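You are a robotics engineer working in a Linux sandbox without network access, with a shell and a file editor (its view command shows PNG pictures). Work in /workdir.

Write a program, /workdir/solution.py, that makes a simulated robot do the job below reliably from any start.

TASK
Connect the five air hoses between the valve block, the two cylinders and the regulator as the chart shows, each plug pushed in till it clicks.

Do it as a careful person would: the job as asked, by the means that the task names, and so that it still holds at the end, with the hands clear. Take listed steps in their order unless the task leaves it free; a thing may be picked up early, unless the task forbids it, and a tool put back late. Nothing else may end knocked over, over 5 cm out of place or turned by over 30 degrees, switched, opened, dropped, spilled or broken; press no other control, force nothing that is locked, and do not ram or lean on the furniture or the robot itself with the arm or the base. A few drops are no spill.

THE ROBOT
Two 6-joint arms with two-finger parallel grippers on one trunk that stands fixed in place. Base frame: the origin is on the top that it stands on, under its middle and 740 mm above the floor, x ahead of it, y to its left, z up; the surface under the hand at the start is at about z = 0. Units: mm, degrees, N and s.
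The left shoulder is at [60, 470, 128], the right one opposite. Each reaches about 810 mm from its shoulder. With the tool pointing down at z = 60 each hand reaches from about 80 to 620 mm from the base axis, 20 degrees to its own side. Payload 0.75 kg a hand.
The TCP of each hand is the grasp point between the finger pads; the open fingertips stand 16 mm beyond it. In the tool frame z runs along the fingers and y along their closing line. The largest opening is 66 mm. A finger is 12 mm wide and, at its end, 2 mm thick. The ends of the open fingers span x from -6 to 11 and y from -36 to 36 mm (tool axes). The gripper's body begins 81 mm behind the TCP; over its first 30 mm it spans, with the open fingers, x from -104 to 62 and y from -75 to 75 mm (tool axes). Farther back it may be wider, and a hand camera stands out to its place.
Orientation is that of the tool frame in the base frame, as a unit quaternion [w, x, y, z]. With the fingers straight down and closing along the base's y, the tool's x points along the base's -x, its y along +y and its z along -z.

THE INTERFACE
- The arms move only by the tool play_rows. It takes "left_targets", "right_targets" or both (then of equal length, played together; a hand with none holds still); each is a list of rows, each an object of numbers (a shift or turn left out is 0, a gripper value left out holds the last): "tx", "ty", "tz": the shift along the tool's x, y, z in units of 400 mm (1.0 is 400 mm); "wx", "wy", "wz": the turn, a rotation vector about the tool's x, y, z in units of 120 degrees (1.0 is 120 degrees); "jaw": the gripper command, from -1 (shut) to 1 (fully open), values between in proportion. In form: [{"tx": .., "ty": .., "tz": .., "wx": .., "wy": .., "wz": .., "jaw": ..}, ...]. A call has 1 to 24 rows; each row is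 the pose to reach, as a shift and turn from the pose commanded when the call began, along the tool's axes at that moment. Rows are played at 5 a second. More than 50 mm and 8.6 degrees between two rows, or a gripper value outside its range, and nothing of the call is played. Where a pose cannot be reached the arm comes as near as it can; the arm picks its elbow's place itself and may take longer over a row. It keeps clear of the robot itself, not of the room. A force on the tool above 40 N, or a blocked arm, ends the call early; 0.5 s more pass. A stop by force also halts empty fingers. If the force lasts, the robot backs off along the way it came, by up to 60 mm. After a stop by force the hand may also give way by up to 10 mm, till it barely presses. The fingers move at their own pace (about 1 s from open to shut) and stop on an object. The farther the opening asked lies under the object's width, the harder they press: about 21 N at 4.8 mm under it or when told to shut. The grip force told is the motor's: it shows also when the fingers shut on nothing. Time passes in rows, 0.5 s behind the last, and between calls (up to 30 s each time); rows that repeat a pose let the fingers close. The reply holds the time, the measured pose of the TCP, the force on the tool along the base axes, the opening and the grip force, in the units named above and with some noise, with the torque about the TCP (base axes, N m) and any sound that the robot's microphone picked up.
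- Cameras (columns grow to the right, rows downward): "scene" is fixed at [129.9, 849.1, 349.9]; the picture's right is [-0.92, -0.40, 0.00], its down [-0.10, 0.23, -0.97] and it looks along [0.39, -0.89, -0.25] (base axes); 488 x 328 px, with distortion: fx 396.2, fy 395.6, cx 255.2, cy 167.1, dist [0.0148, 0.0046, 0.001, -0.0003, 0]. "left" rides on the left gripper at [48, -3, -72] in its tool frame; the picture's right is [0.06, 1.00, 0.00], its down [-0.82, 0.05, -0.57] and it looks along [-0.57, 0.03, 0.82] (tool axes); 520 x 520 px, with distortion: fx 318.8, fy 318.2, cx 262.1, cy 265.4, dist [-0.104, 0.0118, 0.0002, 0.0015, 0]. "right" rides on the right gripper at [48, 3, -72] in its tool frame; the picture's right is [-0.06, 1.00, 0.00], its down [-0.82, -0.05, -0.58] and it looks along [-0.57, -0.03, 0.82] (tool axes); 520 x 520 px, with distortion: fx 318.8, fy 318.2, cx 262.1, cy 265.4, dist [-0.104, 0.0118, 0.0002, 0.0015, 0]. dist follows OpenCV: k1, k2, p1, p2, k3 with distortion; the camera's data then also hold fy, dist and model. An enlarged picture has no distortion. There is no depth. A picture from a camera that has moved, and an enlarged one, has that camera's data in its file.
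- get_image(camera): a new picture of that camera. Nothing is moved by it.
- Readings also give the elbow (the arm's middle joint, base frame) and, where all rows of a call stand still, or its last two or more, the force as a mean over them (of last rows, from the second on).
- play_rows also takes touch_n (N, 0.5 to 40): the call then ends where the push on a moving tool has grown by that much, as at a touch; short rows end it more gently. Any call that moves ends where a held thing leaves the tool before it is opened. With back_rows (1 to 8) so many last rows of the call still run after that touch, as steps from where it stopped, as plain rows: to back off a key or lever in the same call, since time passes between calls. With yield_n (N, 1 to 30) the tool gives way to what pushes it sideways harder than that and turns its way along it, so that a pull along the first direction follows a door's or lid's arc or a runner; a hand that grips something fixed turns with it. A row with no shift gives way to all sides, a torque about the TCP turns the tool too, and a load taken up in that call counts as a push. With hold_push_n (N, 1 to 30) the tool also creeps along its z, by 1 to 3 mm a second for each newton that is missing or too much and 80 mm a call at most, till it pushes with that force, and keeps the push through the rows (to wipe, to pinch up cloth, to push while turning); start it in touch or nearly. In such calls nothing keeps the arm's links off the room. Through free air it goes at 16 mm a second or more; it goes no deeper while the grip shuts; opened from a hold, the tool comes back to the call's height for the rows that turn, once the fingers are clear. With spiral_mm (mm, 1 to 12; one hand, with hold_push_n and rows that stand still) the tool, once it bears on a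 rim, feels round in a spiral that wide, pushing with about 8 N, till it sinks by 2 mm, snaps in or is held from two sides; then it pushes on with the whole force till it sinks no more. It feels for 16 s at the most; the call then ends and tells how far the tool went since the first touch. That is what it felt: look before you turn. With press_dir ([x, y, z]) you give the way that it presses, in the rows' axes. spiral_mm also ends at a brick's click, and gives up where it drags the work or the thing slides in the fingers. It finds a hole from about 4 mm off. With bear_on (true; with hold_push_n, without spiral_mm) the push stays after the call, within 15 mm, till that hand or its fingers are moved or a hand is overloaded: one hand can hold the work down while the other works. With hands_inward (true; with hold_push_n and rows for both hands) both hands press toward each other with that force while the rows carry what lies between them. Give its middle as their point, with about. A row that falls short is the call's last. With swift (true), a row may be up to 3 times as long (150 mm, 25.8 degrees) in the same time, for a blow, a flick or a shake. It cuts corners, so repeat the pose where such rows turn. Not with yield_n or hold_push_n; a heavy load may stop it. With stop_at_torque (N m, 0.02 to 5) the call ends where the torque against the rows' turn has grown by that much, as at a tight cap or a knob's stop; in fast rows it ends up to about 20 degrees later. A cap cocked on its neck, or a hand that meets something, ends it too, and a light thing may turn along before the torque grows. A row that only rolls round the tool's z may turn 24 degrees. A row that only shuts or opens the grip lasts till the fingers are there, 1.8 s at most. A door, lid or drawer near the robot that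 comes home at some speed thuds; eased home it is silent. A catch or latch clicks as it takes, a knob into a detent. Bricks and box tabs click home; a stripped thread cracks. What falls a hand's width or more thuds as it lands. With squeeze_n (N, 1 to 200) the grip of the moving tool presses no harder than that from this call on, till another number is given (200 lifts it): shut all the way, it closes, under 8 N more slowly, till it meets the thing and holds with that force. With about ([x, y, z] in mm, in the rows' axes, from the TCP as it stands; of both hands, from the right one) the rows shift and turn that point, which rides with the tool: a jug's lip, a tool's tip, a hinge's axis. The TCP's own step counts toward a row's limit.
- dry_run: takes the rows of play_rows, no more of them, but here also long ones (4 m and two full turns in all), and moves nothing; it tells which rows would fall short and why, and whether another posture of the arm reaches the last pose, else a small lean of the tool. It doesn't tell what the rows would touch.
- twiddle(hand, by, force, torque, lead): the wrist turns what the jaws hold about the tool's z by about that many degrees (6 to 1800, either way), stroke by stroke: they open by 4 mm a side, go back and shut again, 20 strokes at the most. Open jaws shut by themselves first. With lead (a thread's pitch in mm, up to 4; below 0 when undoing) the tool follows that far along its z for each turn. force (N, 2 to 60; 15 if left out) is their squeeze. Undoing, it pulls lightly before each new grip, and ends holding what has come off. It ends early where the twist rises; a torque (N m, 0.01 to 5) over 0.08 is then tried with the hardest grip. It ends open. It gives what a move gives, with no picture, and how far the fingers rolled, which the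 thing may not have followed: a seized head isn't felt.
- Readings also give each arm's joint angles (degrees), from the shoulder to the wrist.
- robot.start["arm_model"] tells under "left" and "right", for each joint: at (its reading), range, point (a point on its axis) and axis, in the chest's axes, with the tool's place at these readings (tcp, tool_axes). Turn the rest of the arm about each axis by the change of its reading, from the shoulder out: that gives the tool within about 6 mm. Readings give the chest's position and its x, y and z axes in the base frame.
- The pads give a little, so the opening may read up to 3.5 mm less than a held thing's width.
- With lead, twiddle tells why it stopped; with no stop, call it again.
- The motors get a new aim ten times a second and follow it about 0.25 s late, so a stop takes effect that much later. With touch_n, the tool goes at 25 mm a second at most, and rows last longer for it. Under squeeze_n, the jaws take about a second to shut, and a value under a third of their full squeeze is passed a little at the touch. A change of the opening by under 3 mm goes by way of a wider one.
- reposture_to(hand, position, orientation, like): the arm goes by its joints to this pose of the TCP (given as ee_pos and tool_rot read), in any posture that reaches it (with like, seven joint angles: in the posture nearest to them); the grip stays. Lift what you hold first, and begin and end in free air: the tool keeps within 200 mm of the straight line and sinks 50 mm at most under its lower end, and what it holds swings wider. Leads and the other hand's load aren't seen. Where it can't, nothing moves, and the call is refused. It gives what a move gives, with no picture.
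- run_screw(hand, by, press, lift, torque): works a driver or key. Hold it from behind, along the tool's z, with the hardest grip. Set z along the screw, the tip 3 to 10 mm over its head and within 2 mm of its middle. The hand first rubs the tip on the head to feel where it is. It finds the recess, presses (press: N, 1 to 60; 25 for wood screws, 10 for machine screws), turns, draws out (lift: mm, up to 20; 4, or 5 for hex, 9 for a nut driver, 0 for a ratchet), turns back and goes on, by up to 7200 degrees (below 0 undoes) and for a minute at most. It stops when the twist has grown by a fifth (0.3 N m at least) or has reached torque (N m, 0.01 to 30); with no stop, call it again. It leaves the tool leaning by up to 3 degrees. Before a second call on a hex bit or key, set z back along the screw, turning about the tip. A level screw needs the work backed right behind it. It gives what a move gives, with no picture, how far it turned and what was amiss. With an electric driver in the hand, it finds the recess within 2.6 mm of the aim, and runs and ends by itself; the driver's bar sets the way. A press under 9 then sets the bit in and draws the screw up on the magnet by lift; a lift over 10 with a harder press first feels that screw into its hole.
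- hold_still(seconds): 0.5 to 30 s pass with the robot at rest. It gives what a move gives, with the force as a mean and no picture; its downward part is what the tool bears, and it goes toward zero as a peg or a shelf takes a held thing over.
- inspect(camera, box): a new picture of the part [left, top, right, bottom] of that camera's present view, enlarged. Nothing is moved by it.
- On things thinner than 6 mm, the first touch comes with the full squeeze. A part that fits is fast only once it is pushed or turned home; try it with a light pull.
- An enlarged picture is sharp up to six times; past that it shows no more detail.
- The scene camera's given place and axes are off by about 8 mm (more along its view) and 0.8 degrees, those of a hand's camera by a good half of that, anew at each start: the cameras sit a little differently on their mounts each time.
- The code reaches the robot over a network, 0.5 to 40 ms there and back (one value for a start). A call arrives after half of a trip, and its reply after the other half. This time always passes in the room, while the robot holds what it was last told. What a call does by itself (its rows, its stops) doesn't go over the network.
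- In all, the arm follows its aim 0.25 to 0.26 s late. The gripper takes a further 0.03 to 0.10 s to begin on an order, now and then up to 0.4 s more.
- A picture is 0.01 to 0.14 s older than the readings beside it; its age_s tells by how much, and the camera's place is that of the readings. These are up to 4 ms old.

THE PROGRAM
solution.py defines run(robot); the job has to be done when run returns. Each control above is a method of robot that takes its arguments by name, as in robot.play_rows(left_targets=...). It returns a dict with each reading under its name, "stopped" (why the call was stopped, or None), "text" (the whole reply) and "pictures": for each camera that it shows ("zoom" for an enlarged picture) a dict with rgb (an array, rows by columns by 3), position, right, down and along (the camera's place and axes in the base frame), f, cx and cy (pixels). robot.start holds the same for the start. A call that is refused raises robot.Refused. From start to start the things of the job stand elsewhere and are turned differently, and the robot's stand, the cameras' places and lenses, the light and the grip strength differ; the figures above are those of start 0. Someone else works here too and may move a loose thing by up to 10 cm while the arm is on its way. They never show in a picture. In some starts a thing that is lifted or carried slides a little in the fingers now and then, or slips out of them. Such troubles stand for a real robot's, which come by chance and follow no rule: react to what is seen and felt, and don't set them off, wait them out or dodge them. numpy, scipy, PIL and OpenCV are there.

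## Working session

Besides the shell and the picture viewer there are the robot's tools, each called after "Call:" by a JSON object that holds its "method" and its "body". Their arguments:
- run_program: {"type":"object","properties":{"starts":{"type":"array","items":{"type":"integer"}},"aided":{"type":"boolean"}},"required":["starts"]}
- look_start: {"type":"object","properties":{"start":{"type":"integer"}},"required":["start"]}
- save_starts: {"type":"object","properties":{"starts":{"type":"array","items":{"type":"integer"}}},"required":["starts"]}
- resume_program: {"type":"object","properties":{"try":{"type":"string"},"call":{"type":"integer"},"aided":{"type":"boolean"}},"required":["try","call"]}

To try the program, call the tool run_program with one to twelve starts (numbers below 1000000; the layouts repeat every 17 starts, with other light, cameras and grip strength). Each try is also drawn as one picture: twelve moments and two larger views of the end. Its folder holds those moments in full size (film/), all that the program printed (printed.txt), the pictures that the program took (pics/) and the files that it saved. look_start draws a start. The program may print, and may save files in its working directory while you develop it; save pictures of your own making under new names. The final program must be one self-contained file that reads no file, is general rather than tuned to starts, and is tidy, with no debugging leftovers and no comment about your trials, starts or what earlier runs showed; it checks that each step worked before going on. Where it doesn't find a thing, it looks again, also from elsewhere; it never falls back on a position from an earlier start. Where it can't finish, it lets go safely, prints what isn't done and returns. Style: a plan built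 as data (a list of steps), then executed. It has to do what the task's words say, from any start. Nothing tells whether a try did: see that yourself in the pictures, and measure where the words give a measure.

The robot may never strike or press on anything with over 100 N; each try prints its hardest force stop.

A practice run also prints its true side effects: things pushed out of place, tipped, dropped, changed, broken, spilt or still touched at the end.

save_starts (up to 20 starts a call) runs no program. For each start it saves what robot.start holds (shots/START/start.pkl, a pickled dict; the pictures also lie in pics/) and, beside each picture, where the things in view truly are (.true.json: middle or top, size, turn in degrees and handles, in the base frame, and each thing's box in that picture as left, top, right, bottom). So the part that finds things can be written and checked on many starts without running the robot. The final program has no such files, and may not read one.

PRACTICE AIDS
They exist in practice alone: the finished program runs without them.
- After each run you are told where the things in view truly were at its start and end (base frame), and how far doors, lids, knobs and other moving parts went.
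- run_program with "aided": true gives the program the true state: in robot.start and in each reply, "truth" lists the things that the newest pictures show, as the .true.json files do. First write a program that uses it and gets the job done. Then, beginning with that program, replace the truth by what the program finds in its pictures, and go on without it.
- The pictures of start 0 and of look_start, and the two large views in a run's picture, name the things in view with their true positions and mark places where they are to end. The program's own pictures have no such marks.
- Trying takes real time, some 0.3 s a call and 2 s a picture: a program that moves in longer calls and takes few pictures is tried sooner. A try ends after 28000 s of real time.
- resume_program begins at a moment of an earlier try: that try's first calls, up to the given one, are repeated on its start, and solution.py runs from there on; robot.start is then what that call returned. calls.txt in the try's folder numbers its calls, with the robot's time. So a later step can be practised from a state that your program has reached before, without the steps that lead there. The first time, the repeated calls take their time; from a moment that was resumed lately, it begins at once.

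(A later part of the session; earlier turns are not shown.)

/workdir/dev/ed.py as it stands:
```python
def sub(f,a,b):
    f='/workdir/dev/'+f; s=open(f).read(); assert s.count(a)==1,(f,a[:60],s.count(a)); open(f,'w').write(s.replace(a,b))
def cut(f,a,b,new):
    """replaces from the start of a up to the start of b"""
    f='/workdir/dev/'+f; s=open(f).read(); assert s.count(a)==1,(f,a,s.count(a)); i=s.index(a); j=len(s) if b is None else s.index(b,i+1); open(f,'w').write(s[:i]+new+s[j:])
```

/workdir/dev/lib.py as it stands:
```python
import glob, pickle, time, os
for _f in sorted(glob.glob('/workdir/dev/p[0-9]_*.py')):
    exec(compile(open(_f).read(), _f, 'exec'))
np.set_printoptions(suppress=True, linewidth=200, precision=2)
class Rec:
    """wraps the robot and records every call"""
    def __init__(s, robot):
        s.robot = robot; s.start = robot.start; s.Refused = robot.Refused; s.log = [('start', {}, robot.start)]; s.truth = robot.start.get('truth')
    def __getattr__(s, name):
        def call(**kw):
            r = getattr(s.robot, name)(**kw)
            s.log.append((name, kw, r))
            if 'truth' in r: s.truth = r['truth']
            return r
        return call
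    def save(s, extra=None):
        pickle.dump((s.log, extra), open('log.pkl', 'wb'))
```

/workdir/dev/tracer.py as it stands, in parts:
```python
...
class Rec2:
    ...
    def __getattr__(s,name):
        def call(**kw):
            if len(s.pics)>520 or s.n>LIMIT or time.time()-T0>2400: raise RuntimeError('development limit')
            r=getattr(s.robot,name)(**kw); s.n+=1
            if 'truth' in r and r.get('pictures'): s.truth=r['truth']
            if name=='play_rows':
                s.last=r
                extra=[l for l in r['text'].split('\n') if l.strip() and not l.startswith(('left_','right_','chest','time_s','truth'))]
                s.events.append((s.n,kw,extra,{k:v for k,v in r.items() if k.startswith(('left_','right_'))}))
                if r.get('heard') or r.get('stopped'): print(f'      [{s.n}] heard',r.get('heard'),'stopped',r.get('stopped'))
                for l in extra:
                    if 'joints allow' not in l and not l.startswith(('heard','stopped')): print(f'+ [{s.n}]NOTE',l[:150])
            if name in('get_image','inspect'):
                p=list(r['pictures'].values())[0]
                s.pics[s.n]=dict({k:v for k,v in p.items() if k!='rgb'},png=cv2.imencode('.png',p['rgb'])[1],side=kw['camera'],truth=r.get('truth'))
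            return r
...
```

```bash
cd /workdir; cat dev/p2_calib.py
```

```text
# ---------------------------------------------------------------- ports and calibration

Hole = namedtuple("Hole", "pixel width")


def find_holes(rgb):
    """The ports' holes: dark ellipses inside a ring of brass."""
    image = rgb.astype(np.float32)
    red, green, blue = image.transpose(2, 0, 1)
    brass = ((red + green) / 2 - blue > 0.33 * (image.mean(2) + 15)) & (green > 0.55 * red) & (green < 1.1 * red)
    holes = []
    for level in (30, 40, 50, 65, 85, 110):
        count, labels, stats, centres = cv2.connectedComponentsWithStats((red < level).astype(np.uint8), connectivity=4)
        for i in range(1, count):
            x, y, w, h, area = stats[i]
            pad = int(max(3, 0.6 * max(w, h)))
            if not 8 <= area <= 20000 or area < 0.55 * w * h or max(w, h) > 3 * min(w, h):
                continue
            if min(x, y) < pad or x + w + pad > red.shape[1] or y + h + pad > red.shape[0]:
                continue
            if any(np.linalg.norm(centres[i] - hole.pixel) < hole.width for hole in holes):
                continue
            box = np.s_[y - pad:y + h + pad, x - pad:x + w + pad]
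            hole = measure_hole(labels[box] == i, red[box], brass[box])
            if hole:
                holes.append(Hole(hole.pixel + [x - pad, y - pad], hole.width))
    return holes


def measure_hole(blob, red, brass):
    grid = np.dstack(np.indices(blob.shape)[::-1]).astype(float)
    offset = grid - grid[blob].mean(0)
    spread = np.cov(grid[blob].T) + np.eye(2) / 12
    radius = np.sqrt(np.einsum("...i,ij,...j", offset, np.linalg.inv(spread), offset)) / 2
    core, ring = radius < 0.6, (radius > 1.45) & (radius < 1.9)
    if ring.sum() < 5 or not core.any() or brass[ring].mean() < 0.85 or brass[core].mean() > 0.5:
        return None
    dark, light = np.median(red[core]), np.median(red[ring])
    if (blob != (radius < 1)).sum() > 0.12 * blob.sum() + 3 or light < 1.5 * dark:
        return None
    weight = (np.clip((light - red) / (light - dark) * 2 - 0.5, 0, 1) * (radius < 1.5)).ravel()
    points = grid.reshape(-1, 2)
    spread = np.cov(points.T, aweights=weight, bias=True)
    return Hole(weight @ points / weight.sum(), 4 * np.sqrt(np.linalg.eigvalsh(spread)[1]))


def port_places(bench):
    x, y, yaw = bench
    return np.array([x, y, PORT_HEIGHT]) + np.outer(list(PORT_ROW.values()), heading(yaw + 90))


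FINGER_CORNERS = np.array([[8.2, 33.3, 16.1], [8.2, -33.3, 16.1]])  # of the open fingertips, tool frame


def find_finger_corners(views):
    """Rays (slopes) to the open fingertips' near corners; the fingers stay dark in every view."""
    light = np.percentile([view.rgb.max(2) for view in views], 75, axis=0).astype(np.float32)
    view = views[0]
    mount = view.kinematics.mount
    corners = []
    for corner in FINGER_CORNERS:
        X = (corner - mount.p) @ mount.R
        u, v = (view.distorted(X[:2] / X[2]) * view.focal + view.centre).astype(int)
        left, top = max(u - 75, 0), v - 70
        patch = cv2.resize(light[top:v + 70, left:u + 75], None, fx=4, fy=4, interpolation=cv2.INTER_CUBIC)
        dark = (patch < np.percentile(patch, [2, 70]).mean()).astype(np.uint8)
        _, labels, stats, _ = cv2.connectedComponentsWithStats(dark)
        finger = np.argwhere(labels == 1 + stats[1:, cv2.CC_STAT_AREA].argmax())[:, ::-1]
        tip = finger[(finger @ [0.7 * np.sign(corner[1]), 1.0]).argmin()]
        corners.append(view.slopes((tip + 0.5) / 4 - 0.5 + [left, top]))
    return np.array(corners)


class Calibration:
    """Fits the bench's place and both arms' errors to all sightings of holes and fingertips."""

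    def __init__(self, kinematics):
        self.kinematics = kinematics
        self.bench = None
        self.sightings = {side: [] for side in kinematics}  # (joint angles, slopes, port number)
        self.fingers = {}

    def port(self, name):
        return port_places(self.bench)[list(PORT_ROW).index(name)]

    def misses(self, side, bench, error):
        """How far (mm) each sighting's ray passes from its port."""
        q, slopes, ports = (np.array(column) for column in zip(*self.sightings[side]))
        camera = self.kinematics[side].camera(q, error)
        X = np.einsum("ni,nij->nj", port_places(bench)[ports] - camera.p, camera.R)
        return X[:, :2] - slopes * X[:, 2:]

    def fit(self, rounds=3, first_scale=5.0):
        sides = [side for side in self.kinematics if self.sightings[side]]

        def residuals(x):
            errors = x[3:].reshape(-1, 18)
            parts = [(x[:3] - self.bench) / 100, (errors / Kinematics.SPREAD).ravel()]
            for side, error in zip(sides, errors):
                parts.append(self.misses(side, x[:3], error).ravel() / 0.15)
                mount = self.kinematics[side].camera_on_tool(error)
                X = (FINGER_CORNERS - mount.p) @ mount.R
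                parts.append((X[:, :2] - self.fingers[side] * X[:, 2:]).ravel() / 0.3)
            return np.concatenate(parts)

        x = np.concatenate([self.bench] + [self.kinematics[side].error for side in sides])
        x = robust_fit(residuals, x, 1e-3, rounds, len(x), first_scale)
        self.bench = x[:3]
        for side, error in zip(sides, x[3:].reshape(-1, 18)):
            self.kinematics[side].error = error

    def match(self, side, view, holes, tolerance):
        """Adds the holes of a view that lie within `tolerance` of a port; returns their names."""
        view.place()
        places, found = port_places(self.bench), []
        for hole in holes:
            apart = places - hole_place(view, hole)
            along = apart @ unit(view.rays(hole.pixel))
            miss = np.sqrt(np.maximum(np.sum(apart ** 2, 1) - along ** 2, 0))
            miss[np.abs(along) > tolerance + 0.15 * view.depth(places)] = np.inf
            if miss.min() < tolerance:
                self.sightings[side].append((view.q, view.slopes(hole.pixel), miss.argmin()))
                found.append(list(PORT_ROW)[miss.argmin()])
        return found

    def begin(self, views):
        """Finds the bench in each hand's first views; returns the share of holes that it explains."""
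        for side, own in views.items():
            self.fingers[side] = find_finger_corners(own)
        holes = {side: [find_holes(view.rgb) for view in own] for side, own in views.items()}
        benches = [self.begin_side(side, views[side], holes[side]) for side in views]
        if any(bench is None for bench in benches):
            return 0.0
        self.bench = np.mean(benches, axis=0)
        self.fit(8, 200.0)
        shares = []
        for side in views:
            good = np.linalg.norm(self.misses(side, self.bench, None), axis=1) < 1.0
            shares.append(good.sum() / sum(map(len, holes[side])))
        return min(shares)

    def begin_side(self, side, views, holes):
        """Tries each way in which one hand's holes could be the row of ports and keeps the best."""
        self.kinematics[side].error = np.zeros(18)
        for view in views:
            view.place()
        points = np.array([hole_place(view, hole) for view, seen in zip(views, holes) for hole in seen])
        if len(points) < 12:
            return None
        row = np.array(list(PORT_ROW.values()))
        slope = np.median([(a[0] - b[0]) / (a[1] - b[1]) for a in points for b in points if a[1] > b[1] + 80] or [0])
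        shifts = np.arange(points[:, 1].min() - row.max(), points[:, 1].max() - row.min(), 2.0)
        apart = np.abs(points[:, 1, None, None] - shifts[:, None] - row).min(2)
        votes = np.exp(-(apart / 12) ** 2).sum(0)
        trials = []
        for _ in range(3):
            y = shifts[votes.argmax()]
            votes[np.abs(shifts - y) < 25] = -1
            trial = Calibration({side: self.kinematics[side]})
            trial.fingers = self.fingers
            trial.kinematics[side].error = np.zeros(18)
            trial.bench = np.array([np.median(points[:, 0] - slope * (points[:, 1] - y)), y, -np.degrees(slope)])
            trials.append((trial.settle(side, views, holes), trial.bench, trial.sightings[side],
                           trial.kinematics[side].error))
        _, bench, sightings, self.kinematics[side].error = max(trials, key=lambda trial: trial[0])
        self.sightings[side] = sightings
        return bench

    def settle(self, side, views, holes):
        """Matches and fits in turn; returns how many holes then agree."""
        for tolerance in (40.0, 12.0, 3.0):
            self.sightings[side] = []
            for view, seen in zip(views, holes):
                self.match(side, view, seen, tolerance)
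            if len(self.sightings[side]) < 6:
                return 0
            self.fit(7, 8 * tolerance)
        return int(np.sum(np.linalg.norm(self.misses(side, self.bench, None), axis=1) < 0.6))


def hole_place(view, hole):
    """Where a hole is, judged by its size in the picture."""
    half = unit(np.array([1.0, 0.0])) * hole.width / 2
    width = np.linalg.norm(view.slopes(hole.pixel + half) - view.slopes(hole.pixel - half))
    return view.pose.p + view.rays(hole.pixel) * HOLE_WIDTH / width
```

```bash
cd /workdir; cat dev/p4_plugs.py
```

```text
# ---------------------------------------------------------------- seeing plugs

SLEEVE_RADIUS, SLEEVE_HALF, SLEEVE_ROUNDING = 8.4, 13.4, 1.2
FERRULE_RADIUS, FERRULE_END, HOSE_RADIUS = 4.8, -23.5, 3.0
PLUG_TIP = 26.0  # from the sleeve's middle to the end of the stem
LYING_HEIGHT = 8.5
TRACE_STEP = 6.0
# Each colour's shares of red, green and blue, taking the table as grey.
HUES = {"yellow": (0.50, 0.40, 0.10), "red": (0.61, 0.20, 0.19), "green": (0.23, 0.49, 0.28),
        "blue": (0.18, 0.29, 0.53)}

Plug = namedtuple("Plug", "colour p axis")  # the sleeve's middle and the way that the stem points
Outline = namedtuple("Outline", "pixels normals shown scale")


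class Eye:
    """What stays the same in a hand camera's pictures: the table's colour and the open fingers."""

    def __init__(self, views):
        light = np.percentile([view.rgb.max(2) for view in views], 75, axis=0)
        near = np.concatenate([view.rgb[:190:4, ::4].reshape(-1, 3) for view in views])
        self.table = np.median(near, axis=0).astype(np.float32)
        dark = cv2.morphologyEx((light < 0.55 * self.table.max()).astype(np.uint8), cv2.MORPH_OPEN, np.ones((5, 5)))
        _, labels, stats, _ = cv2.connectedComponentsWithStats(dark)
        fingers = np.zeros_like(dark)
        for label in 1 + np.flatnonzero(stats[1:, cv2.CC_STAT_AREA] > 4000):
            cv2.fillConvexPoly(fingers, cv2.convexHull(np.argwhere(labels == label)[:, ::-1].astype(np.int32)), 1)
        self.fingers = cv2.dilate(fingers, np.ones((7, 7))) > 0

    def likeness(self, view, colour, open_fingers=True):
        """How much (0 to 1) each pixel has of a hose's colour; not-a-number on the open fingers."""
        image = cv2.GaussianBlur(view.rgb.astype(np.float32), (0, 0), view.focal[0] / 500) / self.table + 0.03
        level = image.mean(2)
        tint = image / (3 * level[..., None]) - 1 / 3
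        if colour == "black":
            neutral = np.clip((0.13 - np.linalg.norm(tint, axis=2)) / 0.04, 0, 1)
            likeness = neutral * np.clip(-np.log(level) / 1.2, -0.2, 1.3)
        else:
            hue = np.array(HUES[colour], np.float32) - 1 / 3
            along = tint @ hue / (hue @ hue)
            across = np.linalg.norm(tint - along[..., None] * hue, axis=2) / np.linalg.norm(hue)
            likeness = np.clip((along - 0.1) / 0.75, 0, 1) * np.clip((0.25 + 0.3 * along - across) / 0.15, 0, 1)
        return np.where(self.fingers & open_fingers, np.nan, likeness).astype(np.float32)


def disk(width):
    return cv2.getStructuringElement(cv2.MORPH_ELLIPSE, (int(width) // 2 * 2 + 1,) * 2)


class Sight:
    """A view of the table with the fingers open, taken apart by the hoses' colours."""

    def __init__(self, view, eye):
        self.view, self.unseen = view, np.where(eye.fingers, np.nan, 0).astype(np.float32)
        self.scale = view.focal[0] / (1.1 * view.pose.p[2])  # px per mm, about
        self.likeness = {colour: eye.likeness(view, colour) for colour in CHART}
        self.hoses = {colour: np.nan_to_num(self.likeness[colour]) for colour in CHART}
        dark = cv2.morphologyEx(self.hoses["black"], cv2.MORPH_CLOSE, disk(4 * self.scale))
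        dark = np.clip(cv2.morphologyEx(dark, cv2.MORPH_TOPHAT, np.ones((int(30 * self.scale),) * 2)) / 0.4 - 0.6, 0, 1)
        coloured = np.max([self.hoses[colour] for colour in HUES], axis=0)
        shaded = np.clip(2.5 * cv2.dilate(coloured, disk(9 * self.scale)) - 0.5, 0, 1)
        self.hoses["black"] = dark * (1 - shaded)
        self.cover = {colour: np.max([dark] + [self.hoses[other] for other in HUES if other != colour], axis=0)
                      for colour in HUES}  # what may hide a hose
        self.cover["black"] = shaded
        self.unbroken = dict(self.hoses, black=dark)
        self.odds = {}  # above zero in the middle of a hose, far below on the bare table
        for colour, cover in self.cover.items():
            there = cv2.GaussianBlur(self.hoses[colour], (0, 0), 1.5 * self.scale) - 0.4
            self.odds[colour] = np.where(there > 0, there, there * (2.5 - 2.4 * cover)) + self.unseen


def direction(yaw, pitch):
    yaw, pitch = np.radians(yaw), np.radians(pitch)
    return np.stack([np.cos(yaw) * np.cos(pitch), np.sin(yaw) * np.cos(pitch), np.sin(pitch) + 0 * yaw], -1)


def angles_of(axis):
    return yaw_of(axis), float(np.degrees(np.arcsin(axis[2])))


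def outline(view, p, axis):
    """Where a plug's colour ends in a view: points, their outward normals, which show, px per mm."""
    p, axis = p[..., None, :], axis[..., None, :]
    apart = view.pose.p - p
    along = np.sum(apart * axis, -1, keepdims=True)
    across = apart - along * axis
    distance = np.linalg.norm(across, axis=-1, keepdims=True)
    near, side = across / distance, np.cross(axis, across / distance)
    radius, half = SLEEVE_RADIUS - SLEEVE_ROUNDING, SLEEVE_HALF - SLEEVE_ROUNDING
    flank, arc = np.arccos(np.minimum(SLEEVE_RADIUS / distance, 1)), np.radians(np.linspace(-70, 70, 8))[:, None]
    parts = []  # place along the axis, radius, angle round it, rim or not, colour inside (1) or outside, shown
    for way in (1, -1):
        faces = way * along > half
        parts += [(np.linspace(-0.9, 0.9, 8)[:, None] * half, radius, way * flank, False, 1, True),
                  (way * half, radius, arc + np.pi * faces, True, 1, ~faces | (np.abs(arc) > 0.7)),
                  (FERRULE_END - np.array([[2.0], [4.0], [6.0]]), HOSE_RADIUS, way * np.pi / 2, False, 1, True)]
    parts += [(-SLEEVE_HALF, FERRULE_RADIUS, arc[1:-1], True, -1, -along > SLEEVE_HALF + 0.25 * distance),
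              (FERRULE_END, HOSE_RADIUS, arc[2:-2], True, 1, along < distance)]
    columns = []
    for place, size, angle, is_rim, way, shown in parts:
        middle, radial = p + place * axis, near * np.cos(angle) + side * np.sin(angle)
        point = middle + size * radial
        pixel = view.project(point)
        tangent = view.project(point + 0.1 * (np.cross(axis, radial) if is_rim else axis)) - pixel
        normal = unit(tangent[..., ::-1] * [1, -1] + 1e-9)
        within = p if size == radius else middle - way * axis * 4 * is_rim
        normal *= -way * np.sign(np.sum(normal * (view.project(within) - pixel), -1, keepdims=True))
        if size == radius:
            pixel = pixel + normal * SLEEVE_ROUNDING * view.focal[0] / view.depth(point)[..., None]
        columns.append((pixel, normal, np.broadcast_to(shown, pixel.shape[:-1] + (1,))))
    pixels, normals, shown = (np.concatenate(column, -2) for column in zip(*columns))
    return Outline(pixels, normals, shown[..., 0], view.focal[0] / view.depth(p)[..., None])


def agreement(likeness, edge, shifts=0.0):
    """How well (up to 1) the colour ends along an outline, shifted by so many pixels."""
    reach = edge.normals * np.maximum(1.1 * edge.scale, 1.6)
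    inside, outside = (sample(likeness, edge.pixels + shifts + way * reach) for way in (-1, 1))
    votes = np.tanh((inside - outside) / 0.3) * np.clip(inside / 0.5, 0, 1)
    return np.sum(np.nan_to_num(votes) * edge.shown, -1) / edge.shown.sum(-1)


def alignment(image, edge):
    """How well (up to 1) the edges of a colour image, strong or faint, run along an outline."""
    blur = 0.25 * edge.scale.mean()
    down, right = np.gradient(cv2.GaussianBlur(image, (0, 0), blur), axis=(0, 1))
    doubled = np.sum((right + 1j * down) ** 2, axis=2)  # the same for both senses of an edge
    doubled /= np.abs(doubled) + (0.06 / blur) ** 2
    parts = [sample(cv2.GaussianBlur(part.astype(np.float32), (0, 0), blur), edge.pixels)
             for part in (doubled.real, doubled.imag)]
    votes = ((parts[0] - 1j * parts[1]) * (edge.normals @ [1, 1j]) ** 2).real
    return np.sum(np.nan_to_num(votes) * edge.shown, -1) / edge.shown.sum(-1)


def find_edges(image, edge, reach):
    """The outline with each point moved, within `reach` mm, to where a likeness falls or a colour changes."""
    scale = edge.scale.item()
    step = max(0.2 * scale, 0.5)
    count = round(reach * scale / step) + 3
    offsets = step * np.arange(-count, count + 1)
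    line = edge.pixels[:, None] + offsets[:, None] * edge.normals[:, None]
    beside = 0.5 * scale * edge.normals[:, None, ::-1] * [1, -1]
    profile = np.mean([sample(image, line + way * beside) for way in (-1, 0, 1)], axis=0)
    drop, fall = np.nan_to_num(profile[:, :-6] - profile[:, 6:]), np.nan_to_num(profile[:, :-1] - profile[:, 1:])
    if image.ndim == 3:
        drop, fall = np.linalg.norm(drop, axis=2), np.linalg.norm(fall, axis=2)
    best = (drop / (1 + (offsets[3:-3] / (reach * scale)) ** 2)).argmax(1)
    fall = np.maximum(np.take_along_axis(fall, best[:, None] + np.arange(6), 1), 0) ** 2 + 1e-9
    place = offsets[best] + step * (fall @ np.arange(0.5, 6)) / fall.sum(1)
    found = edge.shown & (fall.sum(1) > 0.003) & (drop.max(1) > 0.1)
    if image.ndim == 2:
        found &= profile[np.arange(len(best)), best] > 0.3
    return edge._replace(pixels=edge.pixels + place[:, None] * edge.normals, shown=found)


def fit_plug(sights, guess, priors, reaches=(2.5, 1.3, 1.0)):
    """Fits a plug to its edges in (view, likeness) pairs; gives it and each view's share of outline."""
    x = np.r_[guess.p, angles_of(guess.axis), 0.0]  # the last is the blur's swelling of the outline, px

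    def outlines(x):
        return [outline(view, x[:3], direction(*x[3:5])) for view, _ in sights]

    def misses(x):
        return [(np.sum((edge.pixels - seen.pixels) * seen.normals, 1) + x[5])[seen.shown]
                / max(0.15 * edge.scale.item(), 0.35) for edge, seen in zip(outlines(x), edges)]

    def residuals(x):
        return np.concatenate([priors(x[:3], direction(*x[3:5])), [x[5] / 0.3], *misses(x)])

    for reach in reaches:
        edges = [find_edges(likeness, edge, reach) for (_, likeness), edge in zip(sights, outlines(x))]
        x = robust_fit(residuals, x, 1e-3, 2, len(priors(guess.p, guess.axis)) + 1, 3 * reach)
    shares = [np.sum(np.abs(miss) < 3) / edge.shown.sum() for miss, edge in zip(misses(x), outlines(x))]
    return Plug(guess.colour, x[:3], direction(*x[3:5])), shares


def near_plug(guess, height_leeway, tilt_leeway):
    """What is known of a plug beforehand: that it is near a guess."""
    def priors(p, axis):
        return np.r_[(p - guess.p) / [10, 10, height_leeway], (axis - guess.axis) / [0.5, 0.5, tilt_leeway]]
    return priors


def sleeve_pixels(sight, colour):
    """Pixels where the colour is about as thick as a sleeve, the thickest first."""
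    view, blobs = sight.view, []
    for level, gap in ((0.75, 0), (0.55, 0), (0.35, 0), (0.55, 10)):
        mask = cv2.morphologyEx((sight.likeness[colour] > level).astype(np.uint8), cv2.MORPH_CLOSE, disk(gap * sight.scale))
        thickness = cv2.distanceTransform(mask, cv2.DIST_L2, 5)
        peaks = np.argwhere((thickness >= 2.5) & (thickness == cv2.dilate(thickness, np.ones((7, 7)))))
        depths = view.depth(view.on_level(peaks[:, ::-1], LYING_HEIGHT))
        radii = thickness[tuple(peaks.T)] * depths / view.focal[0]
        likely = (radii > 4.2) & (radii < 18) & (depths < 480)
        blobs.append(peaks[likely][np.argsort(-radii[likely]), ::-1])
    return np.concatenate(blobs)


def filling(sight, colour, p, axis, shifts=0.0):
    """How well (up to 1) a plug's sleeve is filled with the colour, and its steel ferrule is not."""
    side = unit(np.cross(axis, sight.view.pose.p - p))
    near = np.cross(side, axis)

    def pixels(places, widths, radius):
        points = np.stack([p + along * axis + across * side + radius * near for along in places for across in widths], -2)
        return sight.view.project(points) + shifts

    on_sleeve, on_ferrule = pixels((-9, -3, 3, 9), (-5, 0, 5), 6.0), pixels((-17, -19, -21), (-1.5, 1.5), 3.5)
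    sleeve = np.nan_to_num(sample(sight.likeness[colour], on_sleeve))
    ferrule = np.nan_to_num(sample(sight.likeness[colour], on_ferrule), nan=0.5)
    bare = np.clip((sleeve.mean(-1) - ferrule.mean(-1)) / 0.4, 0.2, 1)
    hidden = np.nan_to_num(sample(sight.cover[colour], on_sleeve))
    return np.clip(np.maximum(sleeve / 0.4, 0.8 * hidden), 0, 1).mean(-1) ** 2 * bare


def confirm_plug(sights, guess, priors):
    """Fits a plug to the sights; gives it and, for each of them, how sure (up to 1) it is there."""
    plug, shares = fit_plug([(sight.view, sight.likeness[guess.colour]) for sight in sights], guess, priors)
    sureness = []
    for sight, share in zip(sights, shares):
        edge = outline(sight.view, plug.p, plug.axis)
        inside = (edge.pixels - edge.normals * edge.scale * 1.5)[edge.shown]
        hidden = np.mean((sample(sight.cover[plug.colour], inside) > 0.6) & (sample(sight.likeness[plug.colour], inside) < 0.3))
        sureness.append(min(share / max(1 - hidden, 0.65), 1.0) * filling(sight, plug.colour, plug.p, plug.axis))
    return plug, sureness


def trace_hose(sights, colour, start, way, length, highest):
    """Follows a hose from a point on it as far as it shows; gives its points and how well it showed."""
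    turns = np.array([(yaw, pitch) for yaw in (-20, -10, -4, 0, 4, 10, 20) for pitch in (-8, 0, 8)], float)
    bending = np.sum((turns / [36, 25]) ** 2, axis=1)
    paths, angles, scores = start[None, None], np.array([angles_of(way)]), np.zeros(1)
    best = (paths[0], 0.0)
    for _ in range(int(length / TRACE_STEP)):
        angles = (angles[:, None] + turns).reshape(-1, 2)
        before = np.repeat(np.arange(len(paths)), len(turns))
        points = paths[before, -1] + TRACE_STEP * direction(*angles.T)
        angles[(points[:, 2] < HOSE_RADIUS) | (points[:, 2] > highest), 1] = 0.0
        points[:, 2] = np.clip(points[:, 2], HOSE_RADIUS, highest)
        odds = np.array([sample(sight.odds[colour], sight.view.project(points)) for sight in sights])
        gains = np.nansum(odds, 0) / np.sqrt(np.maximum(np.isfinite(odds).sum(0), 1)) - 0.03
        scores = (scores[:, None] - bending).ravel() + gains - points[:, 2] / 600 - (angles[:, 1] / 70) ** 2
        order = np.argsort(-scores)[:2500]
        _, first = np.unique(np.round(np.c_[points, angles][order] / [2, 2, 4, 10, 16]), axis=0, return_index=True)
        kept = order[np.sort(first)[:300]]
        paths, angles, scores = np.concatenate([paths[before[kept]], points[kept, None]], 1), angles[kept], scores[kept]
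        if scores[0] > best[1]:
            best = (paths[0], scores[0])
        elif scores[0] < best[1] - 8:
            break
    return best


def trace_from(sights, plug, length, highest=110.0):
    return trace_hose(sights, plug.colour, plug.p + FERRULE_END * plug.axis, -plug.axis, length, highest)


def facing_forward(sights, plug):
    """The plug, turned so that it points away from its hose, and how well (up to 1) that hose shows."""
    both = [plug, plug._replace(axis=-plug.axis)]
    showing = [trace_from(sights, plug, 48.0, plug.p[2] + 10)[1] / 3 for plug in both]
    best = int(showing[1] > showing[0] + 0.2 * plug.axis[0])
    return both[best], min(showing[best], 1.0)


def find_plugs(sight, colour, bench):
    """The loose plugs of a colour in a sight, on the table or raised, each with how sure it is."""
    view, found = sight.view, []
    shifts = np.array([(x, y, 0) for x in np.arange(-10.5, 11, 1.5) for y in np.arange(-10.5, 11, 1.5)])
    axes, pixels = direction(np.arange(-180, 180, 7.5), 0.0), sleeve_pixels(sight, colour)
    for height, leeways, doubt in ((LYING_HEIGHT, (0.3, 0.005), 0.0), (35.0, (8.0, 0.1), 0.12)):
        places, tried = view.on_level(pixels, height), []
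        for place in places[bench.may_lie(places) & bench.in_sight(places, view.pose.p)]:
            if len(tried) == 20 or any(np.linalg.norm(place - other) < 8 for other in tried):
                continue
            if any(sureness > 0.75 and np.linalg.norm(view.project(plug.p) - view.project(place)) < 15 * sight.scale
                   for plug, sureness in found):
                continue
            tried.append(place)
            moved = (view.project(place + shifts) - view.project(place))[:, None, None]
            middles = np.broadcast_to(place, axes.shape)
            scores = (agreement(sight.likeness[colour], outline(view, middles, axes), moved)
                      * filling(sight, colour, middles, axes, moved))
            i, j = np.unravel_index(scores.argmax(), scores.shape)
            if scores[i, j] < 0.22:
                continue
            guess, hose = facing_forward([sight], Plug(colour, place + shifts[i], axes[j]))
            if bench.has_room_for(guess) and scores[i, j] + 0.3 * hose > 0.35:
                plug, (sureness,) = confirm_plug([sight], guess, near_plug(guess, *leeways))
                sureness = sureness * (0.7 + 0.3 * hose) - doubt
                if sureness > 0.35 and plug.p[2] > LYING_HEIGHT - 3:
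                    found.append((plug, sureness))
    return best_apart(found, lambda p: view.on_level(view.project(p), LYING_HEIGHT))


def best_apart(found, place=lambda p: p):
    """Of (plug, sureness, ...) entries, the best one at each place, the best first."""
    found = sorted(found, key=lambda entry: -entry[1])
    return [entry for i, entry in enumerate(found)
            if all(np.linalg.norm(place(entry[0].p) - place(other[0].p)) > 15 for other in found[:i])]


def locate_plug(sights, view, seen):
    """Places a plug that was seen in one view by all sights; gives it and how sure it is."""
    heights, tilts = (values.ravel() for values in np.meshgrid(np.arange(LYING_HEIGHT, 80, 2.5), np.arange(-40, 41, 8)))
    ray = seen.p - view.pose.p
    places = view.pose.p + np.outer((heights - view.pose.p[2]) / ray[2], ray)
    upright = unit(np.cross(np.cross(seen.axis, ray), seen.axis))  # turning toward this keeps the look in that view
    axes = np.outer(np.cos(np.radians(tilts)), seen.axis) + np.outer(np.sin(np.radians(tilts)), upright)
    scores = np.mean([agreement(sight.likeness[seen.colour], outline(sight.view, places, axes)) for sight in sights], 0)
    best = (scores - 0.1 * np.abs(axes[:, 2])).argmax()
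    guess, _ = facing_forward(sights, Plug(seen.colour, places[best], axes[best]))
    plug, sureness = confirm_plug(sights, guess, near_plug(guess, 2.0, 0.04))
    return plug, np.mean(sorted(sureness)[-2:])


def find_held_plug(view, eye, expected):
    """Measures the plug between the fingers; gives it and the share seen of its outline."""
    likeness = eye.likeness(view, expected.colour, open_fingers=False)
    colours = np.log(view.rgb.astype(np.float32) + 25)
    image = colours if expected.colour == "black" else likeness  # where black shines, it is not dark
    x, y, z = view.tool.R.T
    middle = expected.p - y * ((expected.p - view.tool.p) @ y)
    flat = unit(expected.axis - y * (expected.axis @ y))

    def scores(places, axes):
        edge = outline(view, places, axes)
        return (alignment(colours, edge) + 0.3 * agreement(likeness, edge)
                - 0.008 * np.linalg.norm(places - middle, axis=1) - 0.2 * np.linalg.norm(axes - flat, axis=1))

    def priors(p, axis):
        return np.r_[(p - middle) @ y / 0.5, axis @ y / 0.01, (p - guess.p) / 3, (axis - guess.axis) / 0.1]

    steps, tilts = np.arange(-11.0, 12.0), np.radians(np.arange(-30, 31, 3))
    across, along, tilt = (values.reshape(-1, 1) for values in np.meshgrid(steps, steps, tilts))
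    places, axes = middle + across * x + along * z, flat * np.cos(tilt) + np.cross(y, flat) * np.sin(tilt)
    rough, fits = scores(places, axes), []
    for _ in range(4):
        guess = Plug(expected.colour, places[rough.argmax()], axes[rough.argmax()])
        rough[np.linalg.norm(places - guess.p, axis=1) < 2.5] = -np.inf
        plug, (share,) = fit_plug([(view, image)], guess, priors, (1.4, 0.9, 0.6))
        fits.append((plug, share))
    return max(fits, key=lambda fit: scores(fit[0].p[None], fit[0].axis[None]).item())


def find_seated_plug(sight, colour, port, inward):
    """How deep a plug of the colour is in a port, and how sure it is there."""
    depths = np.arange(-2.0, 17.0)
    places = port + np.outer(depths - PLUG_TIP, inward)
    axes = np.broadcast_to(inward, places.shape)
    guess = Plug(colour, places[agreement(sight.likeness[colour], outline(sight.view, places, axes)).argmax()], inward)

    def priors(p, axis):
        return np.r_[np.cross(p - port, inward) / 0.5, (axis - inward) / 0.02, (p - guess.p) @ inward / 5]

    plug, (sureness,) = confirm_plug([sight], guess, priors)
    return (plug.p - port) @ inward + PLUG_TIP, sureness


def paint_over(image, view, start, end, radius, value):
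    """Sets the pixels that show a cylinder."""
    axis = unit(end - start)
    side = unit(np.cross(UP, axis))
    angles = np.radians(np.arange(0, 360, 30))[:, None]
    ring = radius * (side * np.cos(angles) + np.cross(axis, side) * np.sin(angles))
    points = np.concatenate([start + ring, end + ring])
    if view.depth(points).min() > 20:
        cv2.fillConvexPoly(image, cv2.convexHull(np.round(view.project(points)).astype(np.int32)), value)


def find_crossings(sights, hoses):
    """Where two traced hoses cross: (upper colour, lower colour, place). The upper one shows unbroken."""
    def showing(colour, points):
        values = [sample(cv2.dilate(sight.unbroken[colour], disk(3)) + sight.unseen, sight.view.project(points)).min()
                  for sight in sights]
        return np.minimum(values, 0.7)

    fine = [(colour, np.linspace(points[:-1], points[1:], 4, endpoint=False, axis=1).reshape(-1, 3)) for colour, points in hoses]
    crossings = []
    for (first, a), (second, b) in combinations(fine, 2):
        apart = np.linalg.norm(a[:, None, :2] - b[:, :2], axis=2)
        if first == second or not apart.size:
            continue
        count, labels = cv2.connectedComponents((apart < 9).astype(np.uint8))
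        for i, j in (np.nonzero(labels == label) for label in range(1, count)):
            lead = np.nansum(showing(first, a[np.unique(i)]) - showing(second, b[np.unique(j)]))
            if apart[i, j].min() < 3 and abs(lead) > 0.25:
                crossings.append(((first, second) if lead > 0 else (second, first)) + (a[i].mean(0),))
    return crossings


class Clutter:
    """Whatever the sights show round a plug, apart from that plug and the beginning of its hose."""

    def __init__(self, sights, plug, hose):
        self.layers = []
        for sight in sights:
            layers = {colour: np.clip(sight.hoses[colour] / 0.15 - 2.3, 0, 1) for colour in CHART}
            for layer in (layers[plug.colour], layers["black"]):
                paint_over(layer, sight.view, plug.p - 15 * plug.axis, plug.p + 15 * plug.axis, SLEEVE_RADIUS + 2, 0.0)
                paint_over(layer, sight.view, plug.p - 30 * plug.axis, plug.p + PLUG_TIP * plug.axis, 6.5, 0.0)
            for start, end in zip(hose[:-2], hose[2:]):
                paint_over(layers[plug.colour], sight.view, start, end, 6.0, 0.0)
            self.layers.append((sight.view, [layer + sight.unseen for layer in layers.values()]))

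    def share(self, p, axis, length, width, heights):
        """How much of a level patch is taken at any of some heights; what is out of sight counts a little."""
        along, across = np.meshgrid(np.linspace(-0.5, 0.5, 9) * length, np.linspace(-0.5, 0.5, 17) * width)
        flat = unit(axis * [1, 1, 0])
        patch = p * [1, 1, 0] + along[..., None] * flat + across[..., None] * np.cross(UP, flat)
        points = patch[..., None, :] + np.outer(heights, UP)
        seen = [[sample(layer, view.project(points)) for layer in layers] for view, layers in self.layers]
        return np.nan_to_num(np.fmin.reduce(seen, axis=0).max(0), nan=0.08).max(-1).mean()
```

```bash
cd /workdir/dev; python3 - <<'P'
from ed import *
sub('tracer.py',"if 'joints allow' not in l and not l.startswith(('heard','stopped'))","if 'joints allow' not in l and 'so far' not in l and not l.startswith(('heard','stopped'))")
P
sed -i 's/^    if l.startswith(.+.): out/    if "so far" in l or "]travel" in l and not re.search(r"[,\\s-]\\d\\d\\b[,\/]",l): continue\n&/' tr.sh
cat > t8.py <<'P'
import sys
from lib import *
ev=pickle.load(open(f'/workdir/runs/{sys.argv[1]}/events.pkl','rb'))
want=set()
for a in sys.argv[2:]:
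    lo,_,hi=a.partition('-'); want|=set(range(int(lo),int(hi or lo)+1))
for n,kw,extra,r in ev:
    s=list(kw)[0].split('_')[0]
    if n in want: print(n,s[0],len(kw[s+'_targets']),np.round(r[s+'_ee_pos']),'J',np.round(r[s+'_joint angles'])[[0,1,3,4,5,6]],'E',np.round(r[s+'_elbow']),'F',np.round(r[s+'_force']),'w',r[s+'_grip_width'],[e[:60] for e in extra if 'allow' not in e and 'so far' not in e])
P
python3 t8.py 018_start0 580-586 622-644 | cut -c1-220; ./tr.sh 018_start0 018_start10 018_start5 | grep -v "^A view" | tail -32 | cut -c1-250
```

```text
580 r 3 [ 233. -239.  116.] J [ 54. -11. 124.  -2.  64.  35.] E [  63. -468.  435.] F [3. 7. 0.] w 65.7 []
582 r 3 [ 182. -229.  101.] J [ 65. -13. 129.  -2.  61.  45.] E [  57. -477.  434.] F [4. 7. 1.] w 65.7 []
584 r 11 [ 220. -258.   88.] J [ 46. -23. 144.  14.  40. -24.] E [  15. -514.  429.] F [1. 1. 5.] w 65.7 ['the right upper arm leant on something, up to 7 N']
586 r 1 [ 219. -258.   87.] J [ 46. -23. 144.  14.  39. -23.] E [  13. -518.  427.] F [ 1. -1.  3.] w 2.3 []
622 r 2 [ 334. -273.   23.] J [ 43.   1. 136. -28.  26.  43.] E [ 109. -426.  428.] F [-1.  1. -5.] w 18.1 []
623 r 2 [ 335. -273.   23.] J [ 43.   1. 136. -29.  26.  43.] E [ 109. -426.  428.] F [-0. -0. -0.] w 5.0 []
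624 r 16 [ 264. -346.   24.] J [ 43. -18. 157. -39.  23.  72.] E [  32. -495.  431.] F [-2. -0. 12.] w 4.7 []
625 r 2 [ 264. -346.   25.] J [ 43. -18. 157. -40.  23.  72.] E [  33. -493.  433.] F [-1. -2.  3.] w 17.5 []
626 r 3 [ 250. -352.   45.] J [ 45. -26. 157. -30.  31.  64.] E [   8. -524.  425.] F [0. 1. 2.] w 17.8 ['the right upper arm leant on something, up to 34 N', 'stopped in row 3 (right hand): the arm was blocked (upper ar
627 r 2 [ 251. -352.   46.] J [ 45. -26. 157. -30.  31.  64.] E [   8. -524.  425.] F [-1.  0. -2.] w 29.0 ['the right upper arm leant on something, up to 10 N']
628 r 3 [ 246. -358.   44.] J [ 45. -26. 157. -29.  33.  63.] E [   8. -524.  425.] F [ 3.  1. -2.] w 29.0 ['the right upper arm leant on something, up to 50 N', 'stopped in row 3 (right hand): the arm was blocked (upper
629 r 2 [ 248. -356.   44.] J [ 45. -26. 157. -29.  33.  63.] E [   8. -524.  425.] F [ 3.  4. -1.] w 39.9 ['the right upper arm leant on something, up to 17 N']
630 r 3 [ 242. -362.   42.] J [ 45. -26. 157. -27.  36.  61.] E [   8. -524.  425.] F [ 4.  3. -2.] w 39.9 ['the right upper arm leant on something, up to 50 N', 'stopped in row 3 (right hand): the arm was blocked (upper
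631 r 2 [ 242. -363.   42.] J [ 45. -26. 157. -27.  36.  62.] E [   8. -524.  425.] F [ 0. -2. -1.] w 51.1 ['the right upper arm leant on something, up to 20 N']
632 r 3 [ 233. -370.   40.] J [ 45. -26. 156. -24.  39.  58.] E [   8. -524.  425.] F [ 4.  6. -9.] w 51.1 ['the right upper arm leant on something, up to 47 N', 'stopped in row 3 (right hand): the arm was blocked (upper
633 r 2 [ 233. -370.   40.] J [ 45. -26. 156. -24.  39.  58.] E [   8. -524.  425.] F [-0. -1. -0.] w 62.3 ['the right upper arm leant on something, up to 28 N']
634 r 3 [ 226. -376.   39.] J [ 45. -26. 156. -22.  42.  56.] E [   8. -524.  425.] F [ 1.  4. -2.] w 62.3 ['the right upper arm leant on something, up to 47 N', 'stopped in row 3 (right hand): the arm was blocked (upper
635 r 2 [ 229. -375.   40.] J [ 45. -26. 156. -23.  42.  57.] E [   5. -524.  423.] F [1. 1. 2.] w 65.9 ['the right upper arm leant on something, up to 11 N']
636 r 3 [ 222. -381.   40.] J [ 45. -26. 156. -22.  45.  56.] E [   6. -526.  424.] F [ 2.  4. -4.] w 65.9 ['the right upper arm leant on something, up to 47 N', 'stopped in row 3 (right hand): the arm was blocked (upper
637 r 13 [ 222. -385.   42.] J [ 45. -26. 155. -22.  47.  57.] E [   7. -522.  427.] F [ 0. -2.  3.] w 65.9 ['the right upper arm leant on something, up to 42 N', 'stopped in row 2 (right hand): the arm was blocked (uppe
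638 r 14 [ 214. -391.   43.] J [ 45. -26. 154. -20.  51.  54.] E [   5. -524.  425.] F [  4.   6. -10.] w 65.9 ['the right upper arm leant on something, up to 47 N', 'stopped in row 2 (right hand): the arm was blocked (u
639 r 15 [ 208. -396.   47.] J [ 45. -26. 153. -19.  55.  53.] E [   7. -523.  425.] F [ 1.  0. -3.] w 65.9 ['the right upper arm leant on something, up to 47 N', 'stopped in row 3 (right hand): the arm was blocked (uppe
640 r 11 [ 200. -401.   57.] J [ 45. -26. 151. -16.  61.  51.] E [   4. -523.  422.] F [  5.   6. -10.] w 65.9 ['the right upper arm leant on something, up to 47 N', 'stopped in row 3 (right hand): the arm was blocked (u
641 r 12 [ 199. -401.   68.] J [ 45. -26. 149. -16.  66.  51.] E [   6. -524.  425.] F [4. 3. 0.] w 65.9 ['the right upper arm leant on something, up to 47 N', 'stopped in row 3 (right hand): the arm was blocked (upper a
642 r 15 [ 479. -217.  153.] J [32. 26. 68. -2. 85. 32.] E [ 217. -372.  372.] F [-11.  -6.  -3.] w 65.9 ['the right upper arm leant on something, up to 35 N']
643 r 2 [ 483. -221.  155.] J [31. 26. 68. -2. 84. 32.] E [ 218. -374.  375.] F [14.  8.  2.] w 65.9 []
[189] gre 273,-303,8 -24,-0 >P2 R s c3.3 p30 OK
[231] gre 344,-213,9 36,-1 >3 R s c0.0 p20 [251]held20.3/s0.91 OK
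F1l [319] red 421,100,7 -10,1 >2 L  OK [359]travell 1,-1,-11/1.0 [362]travell -1,-0,11/0.8
[369] yel 308,39,8 59,-1 >F2 R hose36 c0.0 p25 w4.6 [388] laid down 258,-23
[397] yel 287,28,9 60,1 >F2 L s c0.0 p26 OK
1r [507] blu 425,-413,8 -10,0 >OUT R hose36 c0.0 p31 w5.0 [523] laid down 348,-390
[532] blu 390,-396,8 -9,0 >OUT R hose36 c0.0 p40 w4.5 [548] laid down 295,-415
[559] blu 335,-425,9 -18,-0 >OUT R s c0.0 p31 OK
[605] blu 380,-329,8 26,1 >IN R s c2.1 p20 [622]held21.1/s0.80 [624]NONE STOP stopped in row 2 (right hand): the force on the tool passed its limit at 40 N (the reading !stopped in row 2 (right hand): the force on the tool passed its limit  [628]POP 
 [650] seated green depth 13.1 share 0.00
 [652] seated green depth -1.7 share 0.11
 [654] seated green depth -2.0 share 0.00
The green plug is not home in port P2.
[665] blu 371,-204,35 51,5 >IN R hose48 c0.1 p31 w4.5 [684] laid down 280,-266
[694] blu 306,-232,9 62,1 >IN R s c5.0 p26 [714]held22.3/s0.50 [720]held24.8/s0.66 31:13.8 OK
 [752] seated red depth 11.9 share 0.91
plan P2+3 OUT+IN
[774] gre 392,-302,8 -48,0 >P2 R ferrule22 c0.0 p30 w7.8 [790] laid down 336,-269
[799] gre 326,-305,10 -65,-4 >P2 R s c0.0 p25 [815]held30.5/s0.61 [818]held32.2/s0.59 !something holds the hand back from port P2 [831] laid down 378,-372
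[841] gre 383,-329,7 -55,0 >P2 R  [857]held30.2/s0.61 [860]held31.0/s0.57 OK [900]travelr 4,0,-10/1.1
All five hoses are connected.
== 018_start5
calib share 0.93 [511.27  43.39  -0.38] 
cross bla>gre@337
plan P1+4 P2+3 F1+2 F2+1 OUT OUT+IN
P1r 4r P2r [187] gre 388,-102,8 45,-1 >3 R hose36 c0.3 p25 w5.2 [203]THUD [204] laid down 321,-110
[213] gre 334,-74,8 68,0 >3 R s c0.0 p25 31:14.9 OK
F1l 2l F2l 1l [434] blu 441,-357,8 -3,0 >OUT R s c0.0 p26 OK
[484] blu 461,-262,8 11,-0 >IN R hose36 c0.1 p26 w5.5 [500] laid down 365,-294
[509] blu 433,-244,8 32,0 >IN R s c3.1 p26 [522]NONE STOP stopped in row 10 (right hand): the arm was blocked; the commanded pose is now the measure !stopped in row 10 (right hand): the arm was blocked; the commanded pos [527] laid down 430,-137
INr  [592] seated green depth 11.1 share 0.82
All five hoses are connected.
```

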